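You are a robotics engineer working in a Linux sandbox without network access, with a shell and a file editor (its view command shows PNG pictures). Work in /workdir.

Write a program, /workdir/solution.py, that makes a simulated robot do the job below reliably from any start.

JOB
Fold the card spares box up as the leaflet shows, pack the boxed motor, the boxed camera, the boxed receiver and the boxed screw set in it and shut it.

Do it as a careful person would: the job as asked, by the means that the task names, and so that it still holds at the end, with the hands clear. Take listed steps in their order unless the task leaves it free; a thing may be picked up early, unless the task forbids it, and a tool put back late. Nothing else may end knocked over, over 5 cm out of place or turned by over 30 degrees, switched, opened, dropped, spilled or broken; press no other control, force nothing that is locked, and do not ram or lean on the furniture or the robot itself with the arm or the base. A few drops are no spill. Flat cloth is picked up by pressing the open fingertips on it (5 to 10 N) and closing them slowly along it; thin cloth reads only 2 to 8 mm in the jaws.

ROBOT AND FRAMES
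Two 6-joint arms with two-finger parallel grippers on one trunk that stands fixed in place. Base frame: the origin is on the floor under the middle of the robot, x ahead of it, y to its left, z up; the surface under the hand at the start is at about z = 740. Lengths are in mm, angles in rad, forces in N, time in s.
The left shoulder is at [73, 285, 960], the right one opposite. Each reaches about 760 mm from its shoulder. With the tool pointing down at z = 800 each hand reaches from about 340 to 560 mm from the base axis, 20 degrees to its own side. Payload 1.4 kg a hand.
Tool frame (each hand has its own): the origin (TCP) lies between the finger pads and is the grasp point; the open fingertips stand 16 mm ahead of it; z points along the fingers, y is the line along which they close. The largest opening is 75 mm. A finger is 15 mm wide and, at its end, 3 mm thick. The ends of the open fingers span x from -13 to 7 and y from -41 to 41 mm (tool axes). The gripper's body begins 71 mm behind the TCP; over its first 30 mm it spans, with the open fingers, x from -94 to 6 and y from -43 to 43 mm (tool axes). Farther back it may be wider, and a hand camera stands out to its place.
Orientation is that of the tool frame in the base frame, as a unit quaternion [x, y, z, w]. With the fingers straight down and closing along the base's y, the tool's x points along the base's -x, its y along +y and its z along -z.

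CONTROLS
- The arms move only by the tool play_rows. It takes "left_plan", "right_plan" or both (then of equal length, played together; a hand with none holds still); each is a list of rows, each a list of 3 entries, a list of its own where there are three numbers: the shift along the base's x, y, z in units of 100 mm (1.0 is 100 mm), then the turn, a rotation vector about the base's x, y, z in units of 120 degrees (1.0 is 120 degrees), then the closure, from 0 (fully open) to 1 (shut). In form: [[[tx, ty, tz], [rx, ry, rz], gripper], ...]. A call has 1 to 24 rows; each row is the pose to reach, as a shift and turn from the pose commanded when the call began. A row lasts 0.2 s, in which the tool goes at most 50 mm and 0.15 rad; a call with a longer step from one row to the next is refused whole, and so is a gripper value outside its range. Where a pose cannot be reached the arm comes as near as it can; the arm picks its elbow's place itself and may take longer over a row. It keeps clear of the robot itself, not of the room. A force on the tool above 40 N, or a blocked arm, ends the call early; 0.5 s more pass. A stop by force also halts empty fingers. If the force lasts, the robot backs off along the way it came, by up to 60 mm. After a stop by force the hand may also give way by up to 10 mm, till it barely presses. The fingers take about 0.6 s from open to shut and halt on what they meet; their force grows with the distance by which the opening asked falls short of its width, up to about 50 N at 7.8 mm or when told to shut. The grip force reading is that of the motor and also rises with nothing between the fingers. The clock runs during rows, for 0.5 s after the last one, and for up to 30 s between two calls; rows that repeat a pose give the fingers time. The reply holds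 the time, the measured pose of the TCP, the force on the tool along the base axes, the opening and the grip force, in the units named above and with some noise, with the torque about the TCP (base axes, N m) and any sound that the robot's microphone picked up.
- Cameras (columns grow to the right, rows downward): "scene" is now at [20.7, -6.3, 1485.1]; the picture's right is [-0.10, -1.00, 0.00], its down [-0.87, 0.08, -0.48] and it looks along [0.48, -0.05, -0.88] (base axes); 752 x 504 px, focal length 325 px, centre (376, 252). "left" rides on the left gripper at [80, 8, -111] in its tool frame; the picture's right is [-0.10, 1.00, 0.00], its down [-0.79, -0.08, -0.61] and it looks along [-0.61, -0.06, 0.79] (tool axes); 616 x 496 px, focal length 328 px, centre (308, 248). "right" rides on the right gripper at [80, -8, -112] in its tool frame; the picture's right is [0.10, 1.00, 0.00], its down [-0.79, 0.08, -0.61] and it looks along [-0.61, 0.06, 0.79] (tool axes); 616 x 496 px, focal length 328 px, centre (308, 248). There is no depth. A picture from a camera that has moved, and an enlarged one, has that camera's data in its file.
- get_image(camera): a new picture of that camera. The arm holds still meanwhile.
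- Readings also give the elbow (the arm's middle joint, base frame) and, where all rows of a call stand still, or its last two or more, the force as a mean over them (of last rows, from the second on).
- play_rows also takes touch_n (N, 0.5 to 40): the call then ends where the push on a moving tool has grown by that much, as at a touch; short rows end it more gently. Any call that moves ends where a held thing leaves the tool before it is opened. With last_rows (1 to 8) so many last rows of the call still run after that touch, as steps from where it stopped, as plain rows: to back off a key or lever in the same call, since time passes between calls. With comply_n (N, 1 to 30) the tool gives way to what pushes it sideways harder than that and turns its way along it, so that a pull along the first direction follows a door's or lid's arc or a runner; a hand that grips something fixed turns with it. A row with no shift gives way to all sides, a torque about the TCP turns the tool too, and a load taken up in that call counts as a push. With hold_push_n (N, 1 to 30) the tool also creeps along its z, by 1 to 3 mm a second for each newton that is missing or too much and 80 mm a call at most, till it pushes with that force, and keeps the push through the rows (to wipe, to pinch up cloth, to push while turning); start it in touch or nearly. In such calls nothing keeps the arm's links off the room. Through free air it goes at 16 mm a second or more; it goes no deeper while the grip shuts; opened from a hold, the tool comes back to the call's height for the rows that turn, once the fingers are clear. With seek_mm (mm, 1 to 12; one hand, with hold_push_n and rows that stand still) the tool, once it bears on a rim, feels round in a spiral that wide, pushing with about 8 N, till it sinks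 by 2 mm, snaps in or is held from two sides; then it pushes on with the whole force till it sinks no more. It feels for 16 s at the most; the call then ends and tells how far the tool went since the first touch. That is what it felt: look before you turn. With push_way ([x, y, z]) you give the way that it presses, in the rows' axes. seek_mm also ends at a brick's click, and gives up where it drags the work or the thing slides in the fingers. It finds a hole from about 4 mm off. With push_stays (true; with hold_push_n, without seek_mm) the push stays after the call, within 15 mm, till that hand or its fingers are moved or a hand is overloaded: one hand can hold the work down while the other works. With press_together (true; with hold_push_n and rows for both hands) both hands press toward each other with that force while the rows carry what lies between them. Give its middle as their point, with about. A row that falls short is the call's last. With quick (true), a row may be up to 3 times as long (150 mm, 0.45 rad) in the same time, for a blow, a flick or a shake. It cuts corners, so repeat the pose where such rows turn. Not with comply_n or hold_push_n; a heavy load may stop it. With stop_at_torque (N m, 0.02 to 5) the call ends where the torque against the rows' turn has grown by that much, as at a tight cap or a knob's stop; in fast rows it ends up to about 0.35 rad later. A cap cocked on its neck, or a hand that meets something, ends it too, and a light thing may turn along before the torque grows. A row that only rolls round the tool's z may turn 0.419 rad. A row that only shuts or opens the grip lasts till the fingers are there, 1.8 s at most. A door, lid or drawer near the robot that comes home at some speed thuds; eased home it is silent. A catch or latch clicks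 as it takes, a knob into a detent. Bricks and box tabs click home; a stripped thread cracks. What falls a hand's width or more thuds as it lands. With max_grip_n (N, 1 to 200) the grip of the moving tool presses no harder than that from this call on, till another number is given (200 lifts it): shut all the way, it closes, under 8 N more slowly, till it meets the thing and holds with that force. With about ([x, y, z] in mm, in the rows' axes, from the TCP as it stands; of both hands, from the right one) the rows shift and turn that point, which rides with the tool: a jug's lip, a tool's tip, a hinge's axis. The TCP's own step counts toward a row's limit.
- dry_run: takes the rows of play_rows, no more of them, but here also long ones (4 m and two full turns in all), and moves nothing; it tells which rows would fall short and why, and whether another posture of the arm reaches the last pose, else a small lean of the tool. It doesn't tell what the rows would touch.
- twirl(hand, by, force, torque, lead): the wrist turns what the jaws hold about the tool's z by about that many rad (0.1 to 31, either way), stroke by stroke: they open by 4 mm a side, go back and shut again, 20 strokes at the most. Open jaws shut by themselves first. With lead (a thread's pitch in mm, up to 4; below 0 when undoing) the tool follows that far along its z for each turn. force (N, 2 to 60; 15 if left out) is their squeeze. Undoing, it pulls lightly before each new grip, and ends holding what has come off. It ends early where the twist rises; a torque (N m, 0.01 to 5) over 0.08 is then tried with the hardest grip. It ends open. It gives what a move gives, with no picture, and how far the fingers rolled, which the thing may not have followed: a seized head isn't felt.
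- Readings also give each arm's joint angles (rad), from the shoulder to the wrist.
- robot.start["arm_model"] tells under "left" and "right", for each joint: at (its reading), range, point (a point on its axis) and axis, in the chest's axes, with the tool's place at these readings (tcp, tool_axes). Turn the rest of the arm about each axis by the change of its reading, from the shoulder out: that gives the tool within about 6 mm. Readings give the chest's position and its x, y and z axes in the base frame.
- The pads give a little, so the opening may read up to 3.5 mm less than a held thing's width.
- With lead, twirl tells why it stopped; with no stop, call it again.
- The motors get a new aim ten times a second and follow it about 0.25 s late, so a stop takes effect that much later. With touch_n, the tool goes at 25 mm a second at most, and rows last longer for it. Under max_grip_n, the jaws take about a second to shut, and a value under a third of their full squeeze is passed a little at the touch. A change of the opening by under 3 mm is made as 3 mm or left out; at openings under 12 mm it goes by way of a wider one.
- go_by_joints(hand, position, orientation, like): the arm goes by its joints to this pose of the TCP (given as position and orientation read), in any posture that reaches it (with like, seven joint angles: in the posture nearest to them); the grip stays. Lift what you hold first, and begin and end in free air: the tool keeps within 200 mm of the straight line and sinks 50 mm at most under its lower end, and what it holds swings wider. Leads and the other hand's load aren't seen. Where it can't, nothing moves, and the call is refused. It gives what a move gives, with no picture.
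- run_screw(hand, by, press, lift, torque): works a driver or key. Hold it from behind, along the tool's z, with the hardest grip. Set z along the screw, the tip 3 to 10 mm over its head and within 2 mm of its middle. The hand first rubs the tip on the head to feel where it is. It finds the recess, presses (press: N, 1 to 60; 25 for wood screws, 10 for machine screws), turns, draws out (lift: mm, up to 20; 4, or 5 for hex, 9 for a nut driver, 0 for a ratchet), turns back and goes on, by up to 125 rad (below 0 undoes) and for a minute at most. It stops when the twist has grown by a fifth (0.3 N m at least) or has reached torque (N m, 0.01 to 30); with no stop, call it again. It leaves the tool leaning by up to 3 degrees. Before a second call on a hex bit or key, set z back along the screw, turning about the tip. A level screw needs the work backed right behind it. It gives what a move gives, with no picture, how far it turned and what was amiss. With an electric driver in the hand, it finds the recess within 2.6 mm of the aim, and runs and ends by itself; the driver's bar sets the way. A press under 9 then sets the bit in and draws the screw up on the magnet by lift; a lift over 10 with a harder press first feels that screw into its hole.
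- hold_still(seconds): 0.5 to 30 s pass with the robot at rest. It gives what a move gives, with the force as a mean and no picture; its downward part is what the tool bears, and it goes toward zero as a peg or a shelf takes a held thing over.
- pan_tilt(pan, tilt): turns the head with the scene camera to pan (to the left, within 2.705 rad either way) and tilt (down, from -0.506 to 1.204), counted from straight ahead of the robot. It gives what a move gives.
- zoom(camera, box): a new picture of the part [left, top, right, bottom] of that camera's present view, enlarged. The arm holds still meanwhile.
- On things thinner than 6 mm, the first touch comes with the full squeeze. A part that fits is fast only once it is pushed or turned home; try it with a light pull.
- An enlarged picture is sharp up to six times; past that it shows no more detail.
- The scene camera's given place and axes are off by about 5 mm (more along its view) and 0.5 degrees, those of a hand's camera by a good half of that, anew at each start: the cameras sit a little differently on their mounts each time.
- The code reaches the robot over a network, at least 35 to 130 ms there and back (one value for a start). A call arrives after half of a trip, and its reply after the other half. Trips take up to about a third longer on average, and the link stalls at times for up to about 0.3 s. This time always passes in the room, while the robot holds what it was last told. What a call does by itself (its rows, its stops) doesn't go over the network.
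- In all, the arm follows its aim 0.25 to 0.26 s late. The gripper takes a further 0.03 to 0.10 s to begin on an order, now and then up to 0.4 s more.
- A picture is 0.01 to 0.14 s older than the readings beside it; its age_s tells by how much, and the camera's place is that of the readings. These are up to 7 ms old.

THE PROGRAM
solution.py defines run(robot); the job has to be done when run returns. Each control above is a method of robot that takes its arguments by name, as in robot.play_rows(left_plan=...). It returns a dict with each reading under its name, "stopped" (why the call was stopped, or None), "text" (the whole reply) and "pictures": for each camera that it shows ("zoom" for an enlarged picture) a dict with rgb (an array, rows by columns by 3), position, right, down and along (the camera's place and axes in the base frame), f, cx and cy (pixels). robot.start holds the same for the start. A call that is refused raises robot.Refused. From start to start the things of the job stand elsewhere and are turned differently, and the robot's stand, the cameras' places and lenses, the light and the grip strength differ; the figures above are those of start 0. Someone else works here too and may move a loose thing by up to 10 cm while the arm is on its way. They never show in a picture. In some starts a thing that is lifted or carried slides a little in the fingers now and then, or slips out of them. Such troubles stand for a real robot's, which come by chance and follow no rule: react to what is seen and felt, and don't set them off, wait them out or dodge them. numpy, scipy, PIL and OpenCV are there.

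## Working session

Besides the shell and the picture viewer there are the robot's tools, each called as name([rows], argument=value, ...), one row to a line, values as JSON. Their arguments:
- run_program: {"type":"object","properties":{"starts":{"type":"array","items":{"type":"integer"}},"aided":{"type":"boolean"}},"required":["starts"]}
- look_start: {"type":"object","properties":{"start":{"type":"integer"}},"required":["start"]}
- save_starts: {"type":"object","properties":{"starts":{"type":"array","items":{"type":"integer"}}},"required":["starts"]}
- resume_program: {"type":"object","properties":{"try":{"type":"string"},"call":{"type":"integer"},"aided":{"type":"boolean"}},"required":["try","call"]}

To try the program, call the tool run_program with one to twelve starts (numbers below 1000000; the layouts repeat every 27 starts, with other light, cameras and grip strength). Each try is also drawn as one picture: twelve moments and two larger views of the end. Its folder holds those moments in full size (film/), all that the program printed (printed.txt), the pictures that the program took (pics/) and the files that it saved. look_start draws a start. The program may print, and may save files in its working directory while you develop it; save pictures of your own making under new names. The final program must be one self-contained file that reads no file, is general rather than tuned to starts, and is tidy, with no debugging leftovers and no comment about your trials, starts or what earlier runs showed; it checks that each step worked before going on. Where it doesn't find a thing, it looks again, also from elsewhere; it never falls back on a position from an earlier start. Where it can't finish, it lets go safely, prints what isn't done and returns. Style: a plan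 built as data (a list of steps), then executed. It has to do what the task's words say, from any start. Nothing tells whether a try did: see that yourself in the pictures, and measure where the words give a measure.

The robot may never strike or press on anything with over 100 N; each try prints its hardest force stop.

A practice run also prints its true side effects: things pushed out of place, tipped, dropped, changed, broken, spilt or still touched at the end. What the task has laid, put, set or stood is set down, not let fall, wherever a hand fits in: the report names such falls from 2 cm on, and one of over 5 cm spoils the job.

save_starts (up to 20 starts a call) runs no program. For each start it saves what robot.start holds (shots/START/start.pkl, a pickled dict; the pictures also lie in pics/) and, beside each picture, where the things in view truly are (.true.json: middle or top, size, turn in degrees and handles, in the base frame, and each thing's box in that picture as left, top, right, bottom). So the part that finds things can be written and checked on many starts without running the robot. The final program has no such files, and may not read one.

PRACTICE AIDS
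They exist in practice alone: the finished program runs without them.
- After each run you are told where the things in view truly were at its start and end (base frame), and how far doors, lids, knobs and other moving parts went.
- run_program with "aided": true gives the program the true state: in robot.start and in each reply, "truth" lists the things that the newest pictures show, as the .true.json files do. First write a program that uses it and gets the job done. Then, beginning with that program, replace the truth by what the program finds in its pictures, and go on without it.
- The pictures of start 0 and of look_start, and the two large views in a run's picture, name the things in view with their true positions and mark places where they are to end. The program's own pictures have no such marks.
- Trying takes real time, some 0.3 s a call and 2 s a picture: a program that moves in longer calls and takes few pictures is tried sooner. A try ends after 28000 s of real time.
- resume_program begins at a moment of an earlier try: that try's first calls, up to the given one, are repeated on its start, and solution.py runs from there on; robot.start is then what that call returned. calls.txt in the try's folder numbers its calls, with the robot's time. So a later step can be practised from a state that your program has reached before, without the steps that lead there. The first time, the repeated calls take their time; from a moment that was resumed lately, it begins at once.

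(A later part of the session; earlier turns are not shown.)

```bash
cd /workdir && cat src/30_vision.py src/40_calib.py
```

```text
# ---------------------------------------------------------------- seeing the flat blank
# Box coordinates: u from the front wall toward the lid, v to the left, w up from the table.

CARD = 2.7
HALF_OUTLINE = [
    (303, 76.3), (265.5, 87.6), (265.5, 93.2), (259, 93.2), (245, 129.8), (169.3, 129.8), (152, 120.8),
    (139, 111), (130, 100), (128, 93.2), (122.7, 93.2), (122.7, 97.2), (73.3, 97.2), (73.3, 100.2),
    (126.2, 100.2), (126.2, 130.3), (106.5, 140.3), (73.3, 140.3), (73.3, 142.1), (-73.3, 142.1),
    (-73.3, 140.3), (-112.5, 140.3), (-132.7, 130.3), (-132.7, 100.2), (-73.3, 100.2), (-73.3, 98.3),
    (-123, 98.3), (-123, 94.4), (-172.4, 91.4), (-172.4, 71), (-175.4, 69.5), (-175.4, 37.5), (-172.4, 36)]
OUTLINE = np.array(HALF_OUTLINE + [(u, -v) for u, v in HALF_OUTLINE[::-1]])


class Camera:
    """A picture with the pinhole that took it; the columns of R are right, down and along."""

    def __init__(self, rgb, p, R, f, centre):
        self.rgb, self.p, self.R, self.f, self.centre = rgb, p, R, f, centre

    @classmethod
    def of(cls, picture):
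        axes = np.column_stack([picture["right"], picture["down"], picture["along"]])
        return cls(np.asarray(picture["rgb"]), np.array(picture["position"], float), expm(logm(axes)),
                   float(picture["f"]), vec(picture["cx"], picture["cy"]))

    def placed(self, p, R):
        return Camera(self.rgb, p, R, self.f, self.centre)

    def nudged(self, x):
        return self.placed(self.p + x[3:], expm(x[:3]) @ self.R)

    def project(self, points):
        local = (points - self.p) @ self.R
        return self.centre + self.f * local[..., :2] / np.maximum(local[..., 2:], 1.0)

    def plan_view(self, image, corner, size, scale, z):
        """The image as seen from above on the level z; rows run along x, columns along y."""
        x, y = np.meshgrid(*(c + np.arange(0, s, scale) for c, s in zip(corner, size)), indexing="ij")
        pixels = self.project(np.stack([x, y, np.full(x.shape, z)], -1)).astype(np.float32) - 0.5
        return cv2.remap(image, pixels[..., 0], pixels[..., 1], cv2.INTER_LINEAR, borderMode=cv2.BORDER_REPLICATE)

    def blocked(self):
        """Where the picture shows the black hands, with a margin."""
        value = cv2.blur(self.rgb.max(2), (3, 3))
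        dark = (value < 0.36 * np.percentile(value, 97)).astype(np.uint8)
        return cv2.dilate(cv2.morphologyEx(dark, cv2.MORPH_OPEN, np.ones((7, 7))), np.ones((9, 9)))


def sample(image, pixels, order=1, outside=0.0):
    return map_coordinates(image, [pixels[..., 1] - 0.5, pixels[..., 0] - 0.5], order=order, cval=outside)


def outline_points(middle, angle):
    """Points along the flat blank's rim, their outward normals, and which of them face a slit."""
    points, normals = [], []
    for a, b in zip(OUTLINE, np.roll(OUTLINE, -1, 0)):
        length = norm(b - a)
        along = (b - a) / length
        for t in np.linspace(1.5, length - 1.5, int(length / 3) if length > 8 else 0):
            points.append([*(a + t * along), CARD])
            normals.append([along[1], -along[0], 0])
    points, normals = np.array(points), np.array(normals)
    slit = (np.abs(np.abs(points[:, 1]) - 99) < 2.5) & (np.abs(normals[:, 1]) > 0.99)
    return points @ rz(angle).T + vec(*middle, TABLE), normals @ rz(angle).T, slit


def image_normals(camera, points, tangents, outward):
    pixels = camera.project(points)
    t = camera.project(points + tangents) - pixels
    n = np.stack([t[:, 1], -t[:, 0]], 1) / np.maximum(np.linalg.norm(t, axis=1), 1e-9)[:, None]
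    return pixels, n * np.sign(np.sum(n * (camera.project(points + outward) - pixels), 1))[:, None]


def find_edges(image, blocked, pixels, normals, reach, least):
    """Offset along each normal to the steepest fall in brightness, and whether there is one."""
    steps = np.arange(-reach, reach + 0.1, 0.5)
    spots = pixels[:, None] + normals[:, None] * steps[None, :, None]
    fall = -np.gradient(sample(image, spots), axis=1) * (1 - sample(blocked, spots, 0, 1))
    fall[:, [0, -1]] = 0
    row, best = np.arange(len(pixels)), np.clip(fall.argmax(1), 1, len(steps) - 2)
    a, b, c = fall[row, best - 1], fall[row, best], fall[row, best + 1]
    offset = steps[best] + 0.25 * np.clip((a - c) / (a - 2 * b + c - 1e-9), -2, 2)
    return offset, (b > least) & (a > 0) & (c > 0)


def robust_step(jacobian, offsets, prior, wide, narrow):
    """Least squares that gives outliers less and less say; also the information matrix."""
    x = np.zeros(jacobian.shape[1])
    for scale in np.geomspace(wide, narrow, 8):
        weight = (1 + ((offsets - jacobian @ x) / scale) ** 2) ** -1.5
        information = jacobian.T @ (jacobian * weight[:, None]) + prior
        x = np.linalg.solve(information, jacobian.T @ (weight * offsets))
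    return x, information


def log_blue(camera, blur):
    return cv2.GaussianBlur(np.log(camera.rgb[..., 2].astype(np.float32) + 15), (0, 0), blur)


def search_blank(camera):
    """Rough middle and heading of the flat blank in a picture of the scene camera."""
    scale, corner, half = 3.0, vec(-120, -560), 112
    view = camera.plan_view(log_blue(camera, 1.0), corner, (1110, 1350), scale, TABLE + CARD)
    view = np.clip(view, np.percentile(view, 99) - 0.75, None)
    best = (-np.inf, None, None)
    for angle in rad(np.arange(-60, 61, 2.5)):
        inside = np.zeros((2 * half + 1, 2 * half + 1), np.float32)
        polygon = OUTLINE @ rz(angle)[:2, :2].T / scale + half
        cv2.fillPoly(inside, [np.round(polygon[:, ::-1]).astype(np.int32)], 1)
        template = inside - cv2.GaussianBlur(inside, (0, 0), 4)
        _, score, _, (col, row) = cv2.minMaxLoc(cv2.matchTemplate(view, template, cv2.TM_CCORR))
        if score > best[0]:
            best = (score, corner + scale * vec(row + half, col + half), angle)
    return best[1:]


def search_camera(camera, pivot, middle, angle):
    """Rough pose of a hand camera that may be turned by some degrees about the fingertips."""
    points, normals, slit = outline_points(middle, angle)
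    points, normals = points[~slit][::3], normals[~slit][::3]
    image, blocked = log_blue(camera, 1.5), camera.blocked()
    random = np.random.default_rng(0)
    mean, spread = np.zeros(6), np.diag(np.r_[rad([4.5, 4.5, 3]), 8, 8, 6] ** 2)

    def candidate(x):
        return camera.placed(pivot + expm(x[:3]) @ (camera.p - pivot) + x[3:], expm(x[:3]) @ camera.R)

    for gap in (14, 10, 7, 5, 3.5):
        pairs = np.array([points - gap * normals, points + gap * normals])
        tried = random.multivariate_normal(mean, spread, 1200)
        pixels = np.array([candidate(x).project(pairs) for x in tried])
        value, seen = sample(image, pixels, 0), sample(blocked, pixels, 0, 1).max(1) == 0
        score = np.sum(seen * (np.clip(value[:, 0] - value[:, 1], 0, 0.35) - 0.1), 1)
        elite = tried[np.argsort(-score)[:40]]
        mean, spread = elite.mean(0), 1.5 * np.cov(elite.T)
    return candidate(mean)


def fit_camera(camera, middle, angle, reaches=(14, 9, 6, 4, 3, 3)):
    """Camera pose that lays the blank's rim on its edges, its covariance and the count of hits."""
    points, normals, slit = outline_points(middle, angle)
    tangents, blocked = np.cross(Z, normals), camera.blocked()
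    coarse = log_blue(camera, 2.0)
    fine = cv2.GaussianBlur(camera.rgb[..., 2].astype(np.float32), (0, 0), 0.7)
    probes = np.diag([1e-4] * 3 + [1e-2] * 3)
    for reach in reaches:
        pixels, n = image_normals(camera, points, tangents, normals)
        if reach > 6:
            offsets, found = find_edges(coarse, blocked, pixels, n, reach, 0.015)
            found &= ~slit
        else:
            offsets, found = find_edges(fine, blocked, pixels, n, reach, 4.0)
        jacobian = np.stack([np.sum((camera.nudged(d).project(points) - pixels) * n, 1) / d.sum() for d in probes], 1)
        x, information = robust_step(jacobian[found], offsets[found], np.diag([1.0] * 3 + [1e-3] * 3),
                                     reach / 2, max(reach / 15, 0.4))
        camera = camera.nudged(x)
    hits = int(np.sum(np.abs(offsets - jacobian @ x)[found] < 0.6))
    return camera, np.linalg.inv(information), hits


# ---------------------------------------------------------------- finding the blank, calibrating the arms

# Wrist pitch, swing and roll (degrees) of the views from which a hand looks at the blank.
CALIBRATION_VIEWS = [(85, 0, 0), (75, 25, 60), (55, -15, 100), (95, -25, 45), (60, 0, 0), (95, 25, -45),
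                     (55, 15, -100), (75, -25, -60), (90, 0, -90), (70, 20, 0), (90, 0, 90), (70, -20, 0)]


def rest_pose(hand):
    return vec(270, 345 * SIDE[hand], 990), DOWN, 0.0


def park(rig, hands=HANDS):
    rig.travel({hand: rest_pose(hand) for hand in hands})


def blank_corners(middle, angle, margin=25):
    grown = OUTLINE + margin * np.sign(OUTLINE)
    return np.c_[grown, np.zeros(len(grown))] @ rz(angle).T + vec(*middle, TABLE)


def find_blank(rig):
    """Middle and heading of the flat blank; levels the scene camera on it."""
    wide = rig.overview([(x, y, TABLE) for x in (120, 820) for y in (-250, 500)])
    middle, angle = search_blank(wide)
    close = rig.overview(blank_corners(middle, angle))
    fitted, _, hits = fit_camera(close, middle, angle)
    if hits < 250:
        return None
    rig.scene = rig.scene.placed(fitted.p, fitted.R)
    return middle, angle


def viewpoint(arm, target, pitch, swing, roll):
    """A pose with these wrist angles from which the hand camera sees target, or None."""
    toward = unit((target - arm.base) * vec(1, 1, 0))
    R = rz(np.arctan2(toward[1], toward[0])) @ ry(rad(pitch)) @ rz(rad(swing)) @ rx(rad(roll)) @ TOOL_AT_ZERO
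    sight = R @ arm.mount[1] @ unit([0, -0.22, 1])
    offset = R @ (arm.mount[0] - TCP_TO_TIP)
    if sight[2] > -0.35:
        return None
    tip = target - sight * (105 + offset[2]) / -sight[2] - offset
    for retreat in range(0, 200, 15):
        if slack(arm.joints(tip - retreat * toward, R)) > 0.15:
            return tip - retreat * toward, R, 0.0
    return None


def fit_arm(arm, views):
    """Adapt the arm's errors to views of (joint readings, camera pose, covariance); their misfits."""
    whiteners = []
    for q, p, _, covariance in views:
        _, _, points, axes = chain(arm.hand, q)
        play = np.c_[axes, np.cross(axes, p - points)].T * rad([0.1, 0.04, 0.05, 0.1, 0.1, 0.1])
        floor = np.diag(np.r_[rad([0.05] * 3), 0.2, 0.2, 0.2] ** 2)
        whiteners.append(np.linalg.inv(np.linalg.cholesky(covariance + play @ play.T + floor)))

    def misfits(x):
        rows = []
        for (q, p, R, _), whitener in zip(views, whiteners):
            lens_p, lens_R = arm.lens(q, arm.ERROR_MEAN + x * arm.ERROR_SPREAD)
            rows.append(whitener @ np.r_[logm(lens_R @ R.T), lens_p - p])
        return np.array(rows)

    x = (arm.error - arm.ERROR_MEAN) / arm.ERROR_SPREAD
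    x = least_squares(lambda x: np.r_[misfits(x).ravel(), x], x, loss="soft_l1", f_scale=2.0, max_nfev=15).x
    arm.error = arm.ERROR_MEAN + x * arm.ERROR_SPREAD
    return np.sqrt(np.mean(misfits(x) ** 2, 1))


def calibrate(rig, hand, middle, angle):
    """Look at the flat blank from several sides to learn where the fingertips truly are."""
    arm, views = rig.arm[hand], []
    target = vec(*middle, TABLE) + rz(angle) @ vec(10, 0, 0)
    for angles in CALIBRATION_VIEWS:
        pose = viewpoint(arm, target, *angles)
        if pose is None:
            continue
        rig.travel({hand: pose})
        camera = rig.look(hand)
        if len(views) < 2:
            camera = search_camera(camera, arm.pose()[0], middle, angle)
        camera, covariance, hits = fit_camera(camera, middle, angle)
        dbg("view", hand, angles, hits, "lag", arm.pose()[0] - pose[0], deg(arm.q - arm.goal))
        if hits > 110 and np.sqrt(covariance.diagonal()[3:].max()) < 3:
            views.append((arm.q, camera.p, camera.R, covariance))
            misfit = fit_arm(arm, views)
            if len(views) >= 8:
                break
    park(rig, [hand])
    if len(views) < 5 or np.median(misfit) > 2.5:
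        raise Failed("the %s hand's camera could not be set against the blank" % hand)
    dbg(hand, "misfit", misfit, "err", deg(arm.error[:9]), arm.error[9:12], arm.error[15:18], "band", deg(arm.band), deg(arm.bias))
```

```bash
cd /workdir && for f in dev/dbg.py dev/x.py dev/e3.py dev/e4.py dev/go dev/b.sh dev/smoke.py dev/o dev/m.py; do echo "#### $f"; cat $f; done
```

```text
#### dev/dbg.py
# ---- dev only
import pickle, base64, zlib, time, traceback
np.set_printoptions(suppress=True, precision=1, linewidth=200)
_OUT = []
def dbg(*a):
    _OUT.append(' '.join('%.2f' % x if isinstance(x, float) else str(x) for x in a))
class Spy:
    """wraps robot: logs calls, keeps truth"""
    def __init__(s, robot, n0=0):
        s._r = robot; s.start = robot.start; s.Refused = robot.Refused; s.n = n0; s.log = []; s.T = {}; s.cams = []; s.states = {}
        s._truth(robot.start)
    def _truth(s, r):
        t = r.get('truth') or []
        for a in (t['things'] if isinstance(t, dict) else t): s.T[a['name'].replace('card spares box ', '')] = dict(a, n=s.n)
    def __getattr__(s, name):
        f = getattr(s._r, name)
        def call(**kw):
            r = f(**kw); s.n += 1; s._truth(r)
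            extra = [l for l in r['text'].split('\n') if l and not l.startswith(('t:', 'left_', 'right_', 'chest', 'head', 'left joints', 'right joints'))]
            if extra and name not in ('get_image', 'zoom'): dbg('  #', s.n, ' | '.join(extra)[:260])
            s.log.append(dict({k: v for k, v in r.items() if k not in ('pictures', 'text')}, n=s.n, name=name))
            return r
        return call
    def show(s, tag=''):
        b = s.T.get('card spares box')
        if not b: return
        ab = {'inner wall': 'in', 'wall top': 'top', 'front wall': 'F', 'back wall': 'B', 'left side': 'L', 'right side': 'R', 'lid': 'lid'}
        dbg(s.n, tag, '| box', '%d,%d,%d %d %d' % (*b['centre'], b['yaw'], b['tilt']), '' if b['n'] == s.n else '(old)', ' '.join('%s=%.0f' % (ab.get(k) or ''.join(w[0] for w in k.split()), t['now']) for k, t in sorted(s.T.items()) if 'now' in t and t['n'] == s.n and abs(t['now']) > .5))
def _wrap(name):
    f = getattr(Rig, name)
    def g(self, *a, **k):
        c = f(self, *a, **k)
        SPY.cams.append(dict(n=SPY.n, p=c.p, R=c.R, f=c.f, centre=c.centre, T=dict(SPY.T), kind=a[0] if name == 'look' else 'scene', q={h: self.arm[h].q for h in HANDS}, width={h: self.arm[h].width for h in HANDS}, error={h: self.arm[h].error for h in HANDS}, goal={h: self.arm[h].goal for h in HANDS}, force={h: self.arm[h].force for h in HANDS}))
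        return c
    setattr(Rig, name, g)
_wrap('look'); _wrap('overview')
def mark(rig, tag, **extra):
    SPY.states[tag] = dict(n=SPY.n, arms={h: pickle.loads(pickle.dumps(rig.arm[h].__dict__)) for h in HANDS}, scene=(rig.scene.p, rig.scene.R, rig.scene.f, rig.scene.centre), extra=pickle.loads(pickle.dumps(extra)))
    dbg('MARK', tag, 'call', SPY.n)
def begin(robot):
    global SPY
    if STATE is None:
        SPY = Spy(robot); return Rig(SPY), None
    st = pickle.loads(zlib.decompress(base64.b64decode(STATE)))
    SPY = Spy(robot, st['n']); rig = Rig.__new__(Rig); rig.robot = SPY; rig.heard = []; rig.arm = {}
    for h in HANDS:
        rig.arm[h] = Arm.__new__(Arm); rig.arm[h].__dict__.update(dict(dict(strained=st['arms'][h]['goal'], push=NO_PUSH), **st['arms'][h]))
    rig.scene = Camera(np.zeros((504, 752, 3), np.uint8), *st['scene'])
    return rig, st['extra']
def run(robot):
    rig, st = begin(robot)
    try: experiment(rig, st)
    except Exception: dbg(traceback.format_exc()); print('EXC')
    pickle.dump(dict(log=SPY.log, cams=SPY.cams, states=SPY.states), open('log.pkl', 'wb'))
    open('out.txt', 'w').write('\n'.join(l for l in _OUT if l) + '\n')
#### dev/x.py
class Ex:
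    def __init__(s, rig, st):
        s.rig = rig; s.hands = HANDS; s.middle = st['middle'].copy(); s.angle = st['angle']
    @property
    def B(s): return rz(s.angle)
    def P(s, u, v, w): return vec(*s.middle, TABLE) + s.B @ vec(u, v, w)
    def loc(s, h, off=(0, 0, 0)):
        p, R = s.rig.arm[h].pose(); return s.B.T @ (p + R @ np.array(off, float) - s.P(0, 0, 0))
    def snap(s, tag, track=False, u=(-170, 170), off=(0, 0, 0), offr=(0, 0, 0)):
        c = s.rig.overview([s.P(a, v, w) for a in u for v in (-150, 150) for w in (0, 40)])
        if track: s.track(c)
        dbg(); SPY.show(tag); _OUT[-1] += ' '.join(' %s %s %s' % (h[0].upper(), s.loc(h, o), s.B.T @ s.rig.arm[h].force) for h, o in (('left', off), ('right', offr)) if h in s.hands)
        return c
    def now(s, name): return SPY.T[name]['now']
    def track(s, c):
        blocked = c.blocked(); fine = cv2.GaussianBlur(c.rgb[..., 2].astype(np.float32), (0, 0), 0.9)
        for reach in (20, 12, 6, 3):
            pts, nr, slit = outline_points(s.middle, s.angle)
            px, n = image_normals(c, pts, np.cross(Z, nr), nr); o, f = find_edges(fine, blocked, px, n, reach, 4.)
            if reach > 6: f &= ~slit
            J = np.stack([np.sum((c.project(pts + d) - px) * n, 1) for d in (X, Y, np.cross(Z, pts - s.P(0, 0, 0)) / 100)], 1)
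            x, _ = robust_step(J[f], o[f], np.eye(3) * .01, reach / 2, .5); s.middle = s.middle + x[:2]; s.angle += x[2] / 100
#### dev/e3.py
def experiment(rig, st):
    park(rig)
    middle, angle = find_blank(rig)
    dbg('blank', middle, float(deg(angle))); SPY.show()
    for h in HANDS: calibrate(rig, h, middle, angle)
    mark(rig, 'cal', middle=middle, angle=angle)
    rng = np.random.default_rng(1)
    for h in HANDS:
        a = rig.arm[h]
        for i in range(4):
            p = vec(*middle, 800) + vec(rng.uniform(-80, 0), SIDE[h] * rng.uniform(40, 140), 0); R = rx(-SIDE[h] * .4) @ DOWN
            rig.travel({h: (p, R, 0.)}); e = [a.pose()[0] - p]
            for k in range(4): rig.settle([h], .5, 1); e.append(a.pose()[0] - p)
            dbg(h, *e)
        park(rig, [h])
#### dev/e4.py
def experiment(rig, st):
    e = Ex(rig, st); P = e.P; e.hands = ['left']
    p = vec(400, 0, 1020); d = unit(p - rig.scene.p); zt = unit(np.cross(d, X) * -1); zt = zt * np.sign(zt[1])
    rig.travel({'right': (p, frame(zt, -np.cross(d, zt)), 0.)}); rig.overview([p + 20 * zt, p - 130 * zt]); rig.overview([p + 20 * zt, p - 330 * zt])
    park(rig, ['right'])
    def T(p, R, off, o, f=(0, 0, 0)):
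        return (P(*p) - e.B @ R @ vec(*off), e.B @ R, o, e.B @ vec(*f))
    def H(f, w=4): return T((20, -100, w), rx(rad(18)) @ frame(-Z, -Y), (0, 0, 0), 75., (0, 0, -f))
    def G(lean, spin=90, yaw=0, roll=0): return rz(rad(yaw)) @ ry(rad(roll)) @ rx(-rad(lean)) @ rz(rad(spin)) @ DOWN
    A, Bo = (6, -39, 0), (6, 39, 0); ua, ub = 60, -18
    def z(): return SPY.T.get('left side', {}).get('centre', [0, 0, 0])[2] - 741
    def snap(t, track=False):
        e.snap(t, track); _OUT[-1] += ' z%s o%.1f g%.0f' % (z(), rig.arm['left'].width, [l for l in SPY.log if 'left_force' in l][-1]['left_finger_force'])
    R0 = G(-10, yaw=-8); f = (0, -6, 0)
    rig.travel({'right': H(0, 30), 'left': T((ua, 150, 40), R0, A, 75.)})
    rig.move({'right': [H(0), H(14)]}, 25)
    rig.travel({'left': T((ua, 150, 15), R0, A, 75.)})
    rig.move({'left': [T((ua, v, 0), R0, A, 75., f) for v, f in ((149, (0, 0, 0)), (149, (0, 0, -2)), (142, (0, -2, -2)), (142, (0, -6, -2)))] +
        [T((ua, 142, 21), R, A, 75., f) for R in (R0, G(-10, 90, -8, -12), G(-10, 90, 0, -12))] + [T((ub, 142, 5), G(-10, 90, 5, -12), Bo, 75., f)] +
        [T((ub, 141, 22), G(0, 90, 5), (6, 39, -17), 75., (0, -4, 0)), T((ub, 141, 22), G(35, 90, 5), (6, 39, -17), 75., (0, -3, 0))]}, 20); snap('under')
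    if z() < 8: return
    rig.move({'left': [T((ub, 141, 22), G(35 + 15 * t, 90 - 90 * t), (6 * (1 - t), (75 - 40 * t) / 2 + 1.5 * (1 - t), -17 - 4 * t), 75. - 40 * t, (0, -2 + 2 * t, 0)) for t in np.linspace(0, 1, 7)]}, 40); snap('spun'); rig.look('left')
    def K(th, o, f=0, r=25.): return T((ub, 96.5 + r * np.cos(rad(th)), 1.5 + r * np.sin(rad(th))), G(90 - th, 0), (0, 0, 0), o, (0, 0, -f))
    rig.move({'left': [T((ub, 139, 23), G(50, 0), (0, 8, -21), 16.)]}, 20); snap('half')
    rig.move({'right': [H(0), H(0, 30)]}, 40)
    rig.move({'left': [K(40, 0.)]}, 20, rest=3); snap('shut'); rig.look('left')
    park(rig, ['right'])
    mark(rig, 'pinched', middle=e.middle, angle=e.angle)
    for th in (70, 100, 120, 130):
        rig.move({'left': [K(t, 0., 5) for t in np.linspace(th - 30, th, 4)]}, 60); snap('at %d' % th)
        rig.move({'left': [K(t, 0., 5) for t in np.linspace(th, th - 30, 4)] + [K(th - 30, 0.), K(th - 30, 30.)]}, 60, rest=2); snap('open')
        rig.move({'left': [K(th - 30, 0.)]}, 60, rest=3)
#### dev/go
#!/bin/bash
# go EXP [RUN TAG]: build with Ex helper and smoke test
cd /workdir; cat dev/x.py $1 > /tmp/e.py; dev/b.sh /tmp/e.py $2 $3 && python3 dev/smoke.py
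#### dev/b.sh
#!/bin/bash
# b.sh EXP.py [RUN TAG]
cd /workdir
{ cat src/*.py dev/dbg.py
if [ -n "$2" ]; then python3 -c "
import pickle,zlib,base64,glob,sys
r=sorted(glob.glob('runs/$2*'))[-1]
s=pickle.load(open(r+'/log.pkl','rb'))['states']['$3']
print('STATE = %r'%base64.b64encode(zlib.compress(pickle.dumps(s))).decode()); print('resume',r[5:],s['n'],file=sys.stderr)"
else echo "STATE = None"; fi
cat $1; } > solution.py
python3 -c "import solution"
#### dev/smoke.py
"""kinematic smoke test of solution.py (resume builds): exceptions and joint limits"""
import sys, os, pickle, json, numpy as np
sys.path.insert(0, '/workdir'); os.chdir('/tmp')
import solution as S
class Fake:
    class Refused(Exception): pass
    def __init__(s):
        s.start = pickle.load(open('/workdir/shots/1/start.pkl', 'rb')); s.n = 0; s.rows = 0; s.warned = set()
        st = pickle.loads(S.zlib.decompress(S.base64.b64decode(S.STATE))) if S.STATE else None
        s.aim = {h: st['arms'][h]['aim'] if st else S.Arm(h, s.start).aim for h in S.HANDS}; s.w = {h: 0. for h in S.HANDS}; s.n = st['n'] if st else 0
    def reply(s):
        r = dict(stopped=None, text='', pictures={}, t=0.)
        for h in S.HANDS:
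            q = S.inverse(h, *s.aim[h]); r.update({h + '_joint angles': np.insert(q, 2, 0), h + '_position': S.chain(h, q)[0], h + '_width': s.w[h], h + '_force': [0, 0, 0], h + '_torque': [0, 0, 0], h + '_finger_force': 0})
        return r
    def play_rows(s, **k):
        s.n += 1
        for h in S.HANDS:
            p0, R0 = s.aim[h]
            for d, w, g in k.get(h + '_plan', []):
                s.aim[h] = (p0 + 100 * np.array(d), S.expm(np.array(w) * S.rad(120)) @ R0); s.w[h] = 75 * (1 - g); s.rows += 1
                q = S.inverse(h, *s.aim[h])
                if S.slack(q) < .03 and (s.n, h) not in s.warned: s.warned.add((s.n, h)); print('LIMIT call', s.n, h, np.round(S.deg(q)), np.round(s.aim[h][0]))
        return s.reply()
    def hold_still(s, **k): s.n += 1; return s.reply()
    def get_image(s, camera): s.n += 1; return dict(text='', pictures={camera: s.start['pictures'][camera]})
    def zoom(s, camera, box): s.n += 1; return dict(text='', pictures={'zoom': s.start['pictures'][camera]})
if hasattr(S, 'Ex'):
    S.Ex.now = lambda s, name: 45.
    S.Ex.track = lambda s, c: None
f = Fake(); S.run(f)
t = open('/tmp/out.txt').read()
print(t[t.index('Traceback'):] if 'Traceback' in t else 'smoke ok', f.n, 'calls', f.rows, 'rows')
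#### dev/o
#!/bin/bash
cd /workdir/runs; n=${1:-$(ls | sort -n | tail -1 | cut -d_ -f1)}; for d in $n*; do echo "== $d"; cat $d/out.txt; done
#### dev/m.py
#!/usr/bin/env python3
"""montage: m.py RUN cols width names..."""
import sys, glob
from PIL import Image, ImageDraw
run=sorted(glob.glob('/workdir/runs/%s*'%('' if sys.argv[1]=='last' else sys.argv[1])),key=lambda p:int(p.split('/')[-1].split('_')[0]))[-1]
cols=int(sys.argv[2]); w=int(sys.argv[3]); fs=[]
for n in sys.argv[4:] or ['*']:
    if n.startswith('f'): fs+=sorted(glob.glob(run+'/film/%s*.png'%n[1:]))
    elif '-' in n and n[0].isdigit():
        a,b=map(int,n.split('-')); fs+=[f for f in sorted(glob.glob(run+'/pics/*.png')) if a<=int(f.split('/')[-1].split('_')[0])<=b]
    elif n.isdigit(): fs+=sorted(glob.glob(run+'/pics/%03d_*.png'%int(n)))
    elif n.startswith('/'): fs+=sorted(glob.glob(run+n))
    else: fs+=[f for f in sorted(glob.glob(run+'/pics/*%s*.png'%n)) if '/000_' not in f]
ims=[Image.open(f).convert('RGB') for f in fs]
h=int(w*min(i.height/i.width for i in ims))
W=Image.new('RGB',(w*cols,h*((len(ims)+cols-1)//cols)))
for k,(f,i) in enumerate(zip(fs,ims)):
    s=min(w/i.width,h/i.height); i=i.resize((int(i.width*s),int(i.height*s)),Image.LANCZOS)
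    d=ImageDraw.Draw(i); t=f.split('/')[-1][:-4]; d.rectangle([0,0,6*len(t)+4,12],fill='black'); d.text((2,0),t,fill='yellow')
    W.paste(i,((k%cols)*w,(k//cols)*h))
W.save('/workdir/pics/m.png'); print(run,len(ims),W.size)
```

```bash
cd /workdir && python3 dev/m.py 023 2 750 51 52; ls runs/023_start1 runs/023_start1/pics | head -50
```

```text
/workdir/runs/023_start1 2 (1500, 502)
runs/023_start1:
calls.txt
film
film.png
log.pkl
out.txt
pics
printed.txt
solution.py

runs/023_start1/pics:
051_zoom.json
051_zoom.png
052_zoom.json
052_zoom.png
064_zoom.json
064_zoom.png
068_zoom.json
068_zoom.png
069_left.json
069_left.png
071_zoom.json
071_zoom.png
075_zoom.json
075_zoom.png
076_left.json
076_left.png
080_zoom.json
080_zoom.png
082_zoom.json
082_zoom.png
086_zoom.json
086_zoom.png
088_zoom.json
088_zoom.png
092_zoom.json
092_zoom.png
094_zoom.json
094_zoom.png
098_zoom.json
098_zoom.png
100_zoom.json
100_zoom.png
```

View /workdir/pics/m.png

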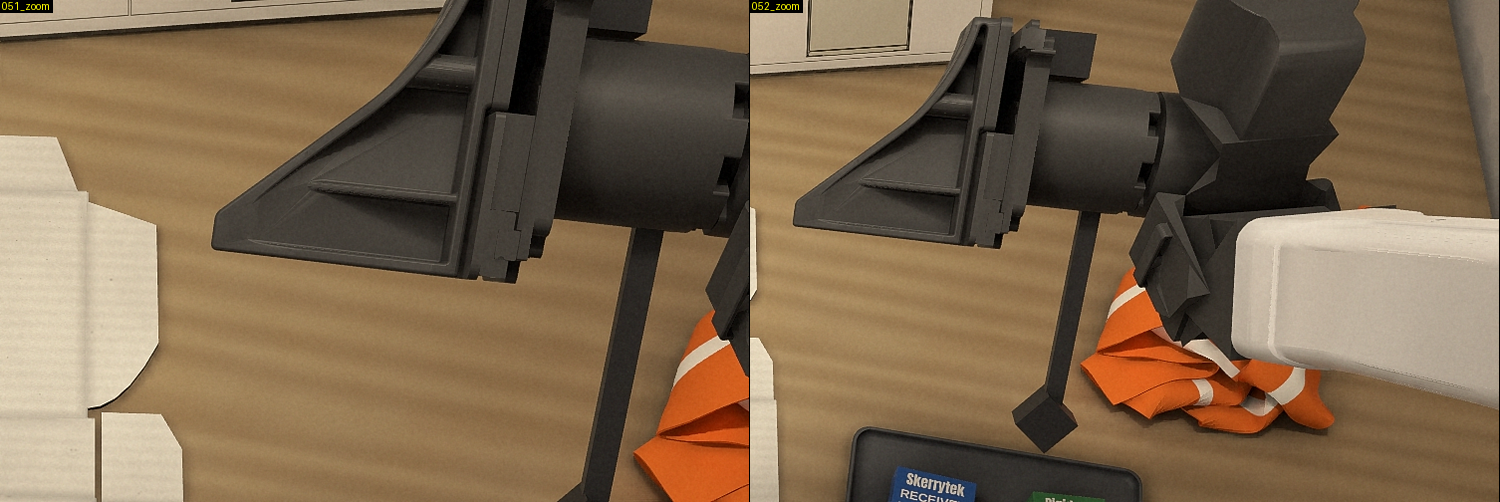

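View /workdir/start0/pics/000_scene.png

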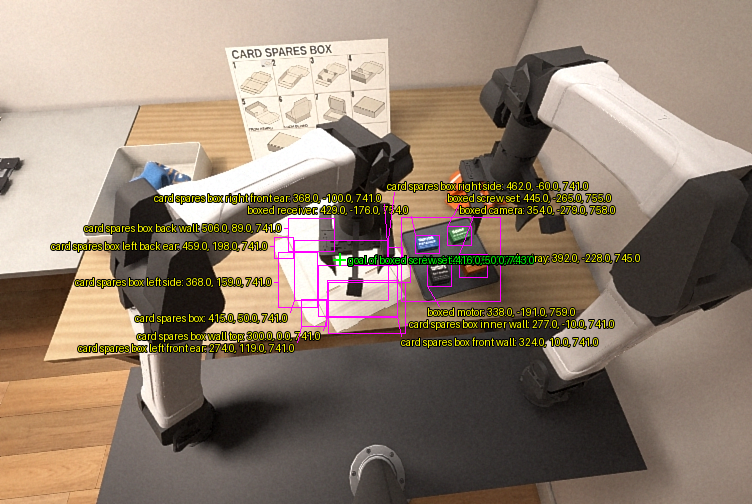

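```bash
cd /workdir && cat runs/023_start1/out.txt; cat runs/023_start1/printed.txt | head -30; ls pics; cat shots/1/pics/*scene*.true.json | head -c 6000
```

```text
48 under | box 364,93,749 -83 4  B=1 F=1 L=2 rlw=1 R=4 L [ 21.  141.8   4.6] [-2.2  3.5  3.1] z18.0 o74.6 g1
51 spun | box 349,69,757 -76 9  B=2 F=2 L=2 rbe=1 rlw=2 R=9 L [  7.1 130.9  15.8] [4.2 7.7 0.4] z35.0 o34.7 g0
54 half | box 348,69,750 -75 5  B=1 F=1 L=2 rbe=1 rlw=2 R=5 L [  3.1 128.6   8.9] [-1.1  1.5  2.1] z19.0 o16.0 g0
57 shut | box 346,67,742 -75 0  F=1 lfe=1 L=1 rbe=1 rlw=2 R=1 L [-14.7 116.1  14.5] [ 2.2  1.6 -1.6] z1.0 o0.0 g45
MARK pinched call 59
61 at 70 | box 345,66,742 -75 0  F=1 lfe=1 R=1 L [-17.5 106.7  17.3] [-0.4  1.2 -2.3] z1.0 o0.0 g45
63 open | box 345,66,742 -75 0  F=1 lfe=1 R=1 L [-15.6 116.4  18.1] [-1.1 -0.6 -1.2] z1.0 o29.9 g0
66 at 100 | box 345,66,742 -75 0  F=1 lfe=1 R=1 L [-13.5  84.6  17.9] [-2.5  3.4 -0.1] z1.0 o0.0 g45
68 open | box 345,66,742 -75 0  F=1 lfe=1 R=1 L [-16.5 105.4  26.3] [-0.7 -0.3 -1.5] z1.0 o29.9 g0
71 at 120 | box 345,66,742 -75 0  F=1 lfe=1 R=1 L [-10.   69.1   8.7] [-2.4  3.3  0.8] z1.0 o0.0 g45
73 open | box 345,66,742 -75 0  F=1 lfe=1 R=1 L [-17.3  96.9  25.8] [ 0.2 -0.1 -2.1] z1.0 o29.9 g0
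76 at 130 | box 345,66,742 -75 0  F=1 lfe=1 R=1 L [-7.2 64.8  5.1] [-1.8  2.3  3. ] z1.0 o0.0 g45
78 open | box 343,68,742 -75 0  F=1 lfe=1 R=1 L [-14.8  94.4  26.2] [-0.9  0.3 -2. ] z1.0 o29.9 g0
all_scene.png
leaf.png
m.png
rect.png
{"time_s": 0.0, "things": [{"name": "card spares box", "centre": [364.0, 94.0, 741.0], "size": [193.0, 153.0, 3.0], "yaw": -83.0, "tilt": 0, "foot_top_z": [740.0, 743.0], "box": [320, 229, 393, 280]}, {"name": "boxed motor", "centre": [292.0, -143.0, 759.0], "size": [44.0, 44.0, 30.0], "yaw": -96.0, "tilt": 0, "foot_top_z": [744.0, 774.0], "box": [433, 276, 455, 299]}, {"name": "card spares box inside", "top": [366.0, 94.0, 743.0], "size": [166.0, 116.0], "yaw": -83.0}, {"name": "boxed camera", "centre": [289.0, -233.0, 758.0], "size": [52.0, 38.0, 28.0], "yaw": -88.0, "tilt": 0, "foot_top_z": [744.0, 772.0], "box": [467, 284, 491, 304]}, {"name": "boxed receiver", "centre": [384.0, -148.0, 754.0], "size": [54.0, 34.0, 20.0], "yaw": -96.0, "tilt": 0, "foot_top_z": [744.0, 764.0], "box": [435, 248, 458, 266]}, {"name": "boxed screw set", "centre": [381.0, -238.0, 755.0], "size": [48.0, 34.0, 22.0], "yaw": -88.0, "tilt": 0, "foot_top_z": [744.0, 766.0], "box": [470, 254, 490, 271]}, {"name": "card spares box right front ear", "centre": [277.0, -36.0, 741.0], "handles": [[255.0, -35.0, 741.0]], "moves": "turns", "axis": [-0.12, 0.99, 0.0], "pivot": [306.0, -34.0, 741.0], "now": -0.0, "shut_open": [90.0, 0.0], "box": [394, 279, 409, 301]}, {"name": "card spares box front wall", "centre": [266.0, 82.0, 741.0], "moves": "turns", "axis": [-0.12, 0.99, 0.0], "pivot": [288.0, 85.0, 741.0], "now": -0.0, "shut_open": [90.0, 0.0], "box": [318, 278, 394, 297]}, {"name": "card spares box wall top", "centre": [240.0, 79.0, 741.0], "moves": "turns", "axis":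 [-0.12, 0.99, 0.0], "pivot": [243.0, 79.0, 741.0], "now": -0.0, "shut_open": [90.0, 0.0], "box": [320, 294, 392, 299]}, {"name": "card spares box inner wall", "centre": [215.0, 76.0, 741.0], "handles": [[201.0, 74.0, 741.0]], "moves": "turns", "axis": [-0.12, 0.99, 0.0], "pivot": [237.0, 79.0, 741.0], "now": 0.0, "shut_open": [90.0, 0.0], "box": [319, 297, 392, 317]}, {"name": "card spares box right side", "centre": [378.0, -24.0, 741.0], "moves": "turns", "axis": [-0.99, -0.12, 0.0], "pivot": [376.0, -2.0, 741.0], "now": 0.0, "shut_open": [90.0, 0.0], "box": [393, 232, 410, 280]}, {"name": "card spares box left front ear", "centre": [249.0, 200.0, 741.0], "handles": [[228.0, 188.0, 741.0]], "moves": "turns", "axis": [-0.12, 0.99, 0.0], "pivot": [277.0, 204.0, 741.0], "now": -0.0, "shut_open": [90.0, 0.0], "box": [303, 277, 320, 298]}, {"name": "order tray", "centre": [337.0, -191.0, 745.0], "size": [200.0, 200.0, 10.0], "yaw": -92.0, "tilt": 0, "foot_top_z": [740.0, 750.0], "box": [420, 238, 499, 319]}, {"name": "card spares box left side", "centre": [350.0, 212.0, 741.0], "moves": "turns", "axis": [0.99, 0.12, 0.0], "pivot": [353.0, 190.0, 741.0], "now": 0.0, "shut_open": [90.0, 0.0], "box": [304, 229, 326, 277]}, {"name": "card spares box right back ear", "centre": [476.0, -12.0, 741.0], "handles": [[495.0, -6.0, 741.0]], "moves": "turns", "axis": [0.12, -0.99, 0.0], "pivot": [451.0, -16.0, 741.0], "now": 0.0, "shut_open": [90.0, 0.0]}, {"name": "card spares box back wall", "centre": [463.0, 106.0, 741.0], "moves": "turns", "axis": [0.12, -0.99, 0.0], "pivot": [440.0, 103.0, 741.0], "now": -0.0, "shut_open": [90.0, 0.0], "box": [326, 215, 352, 229]}]}
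```

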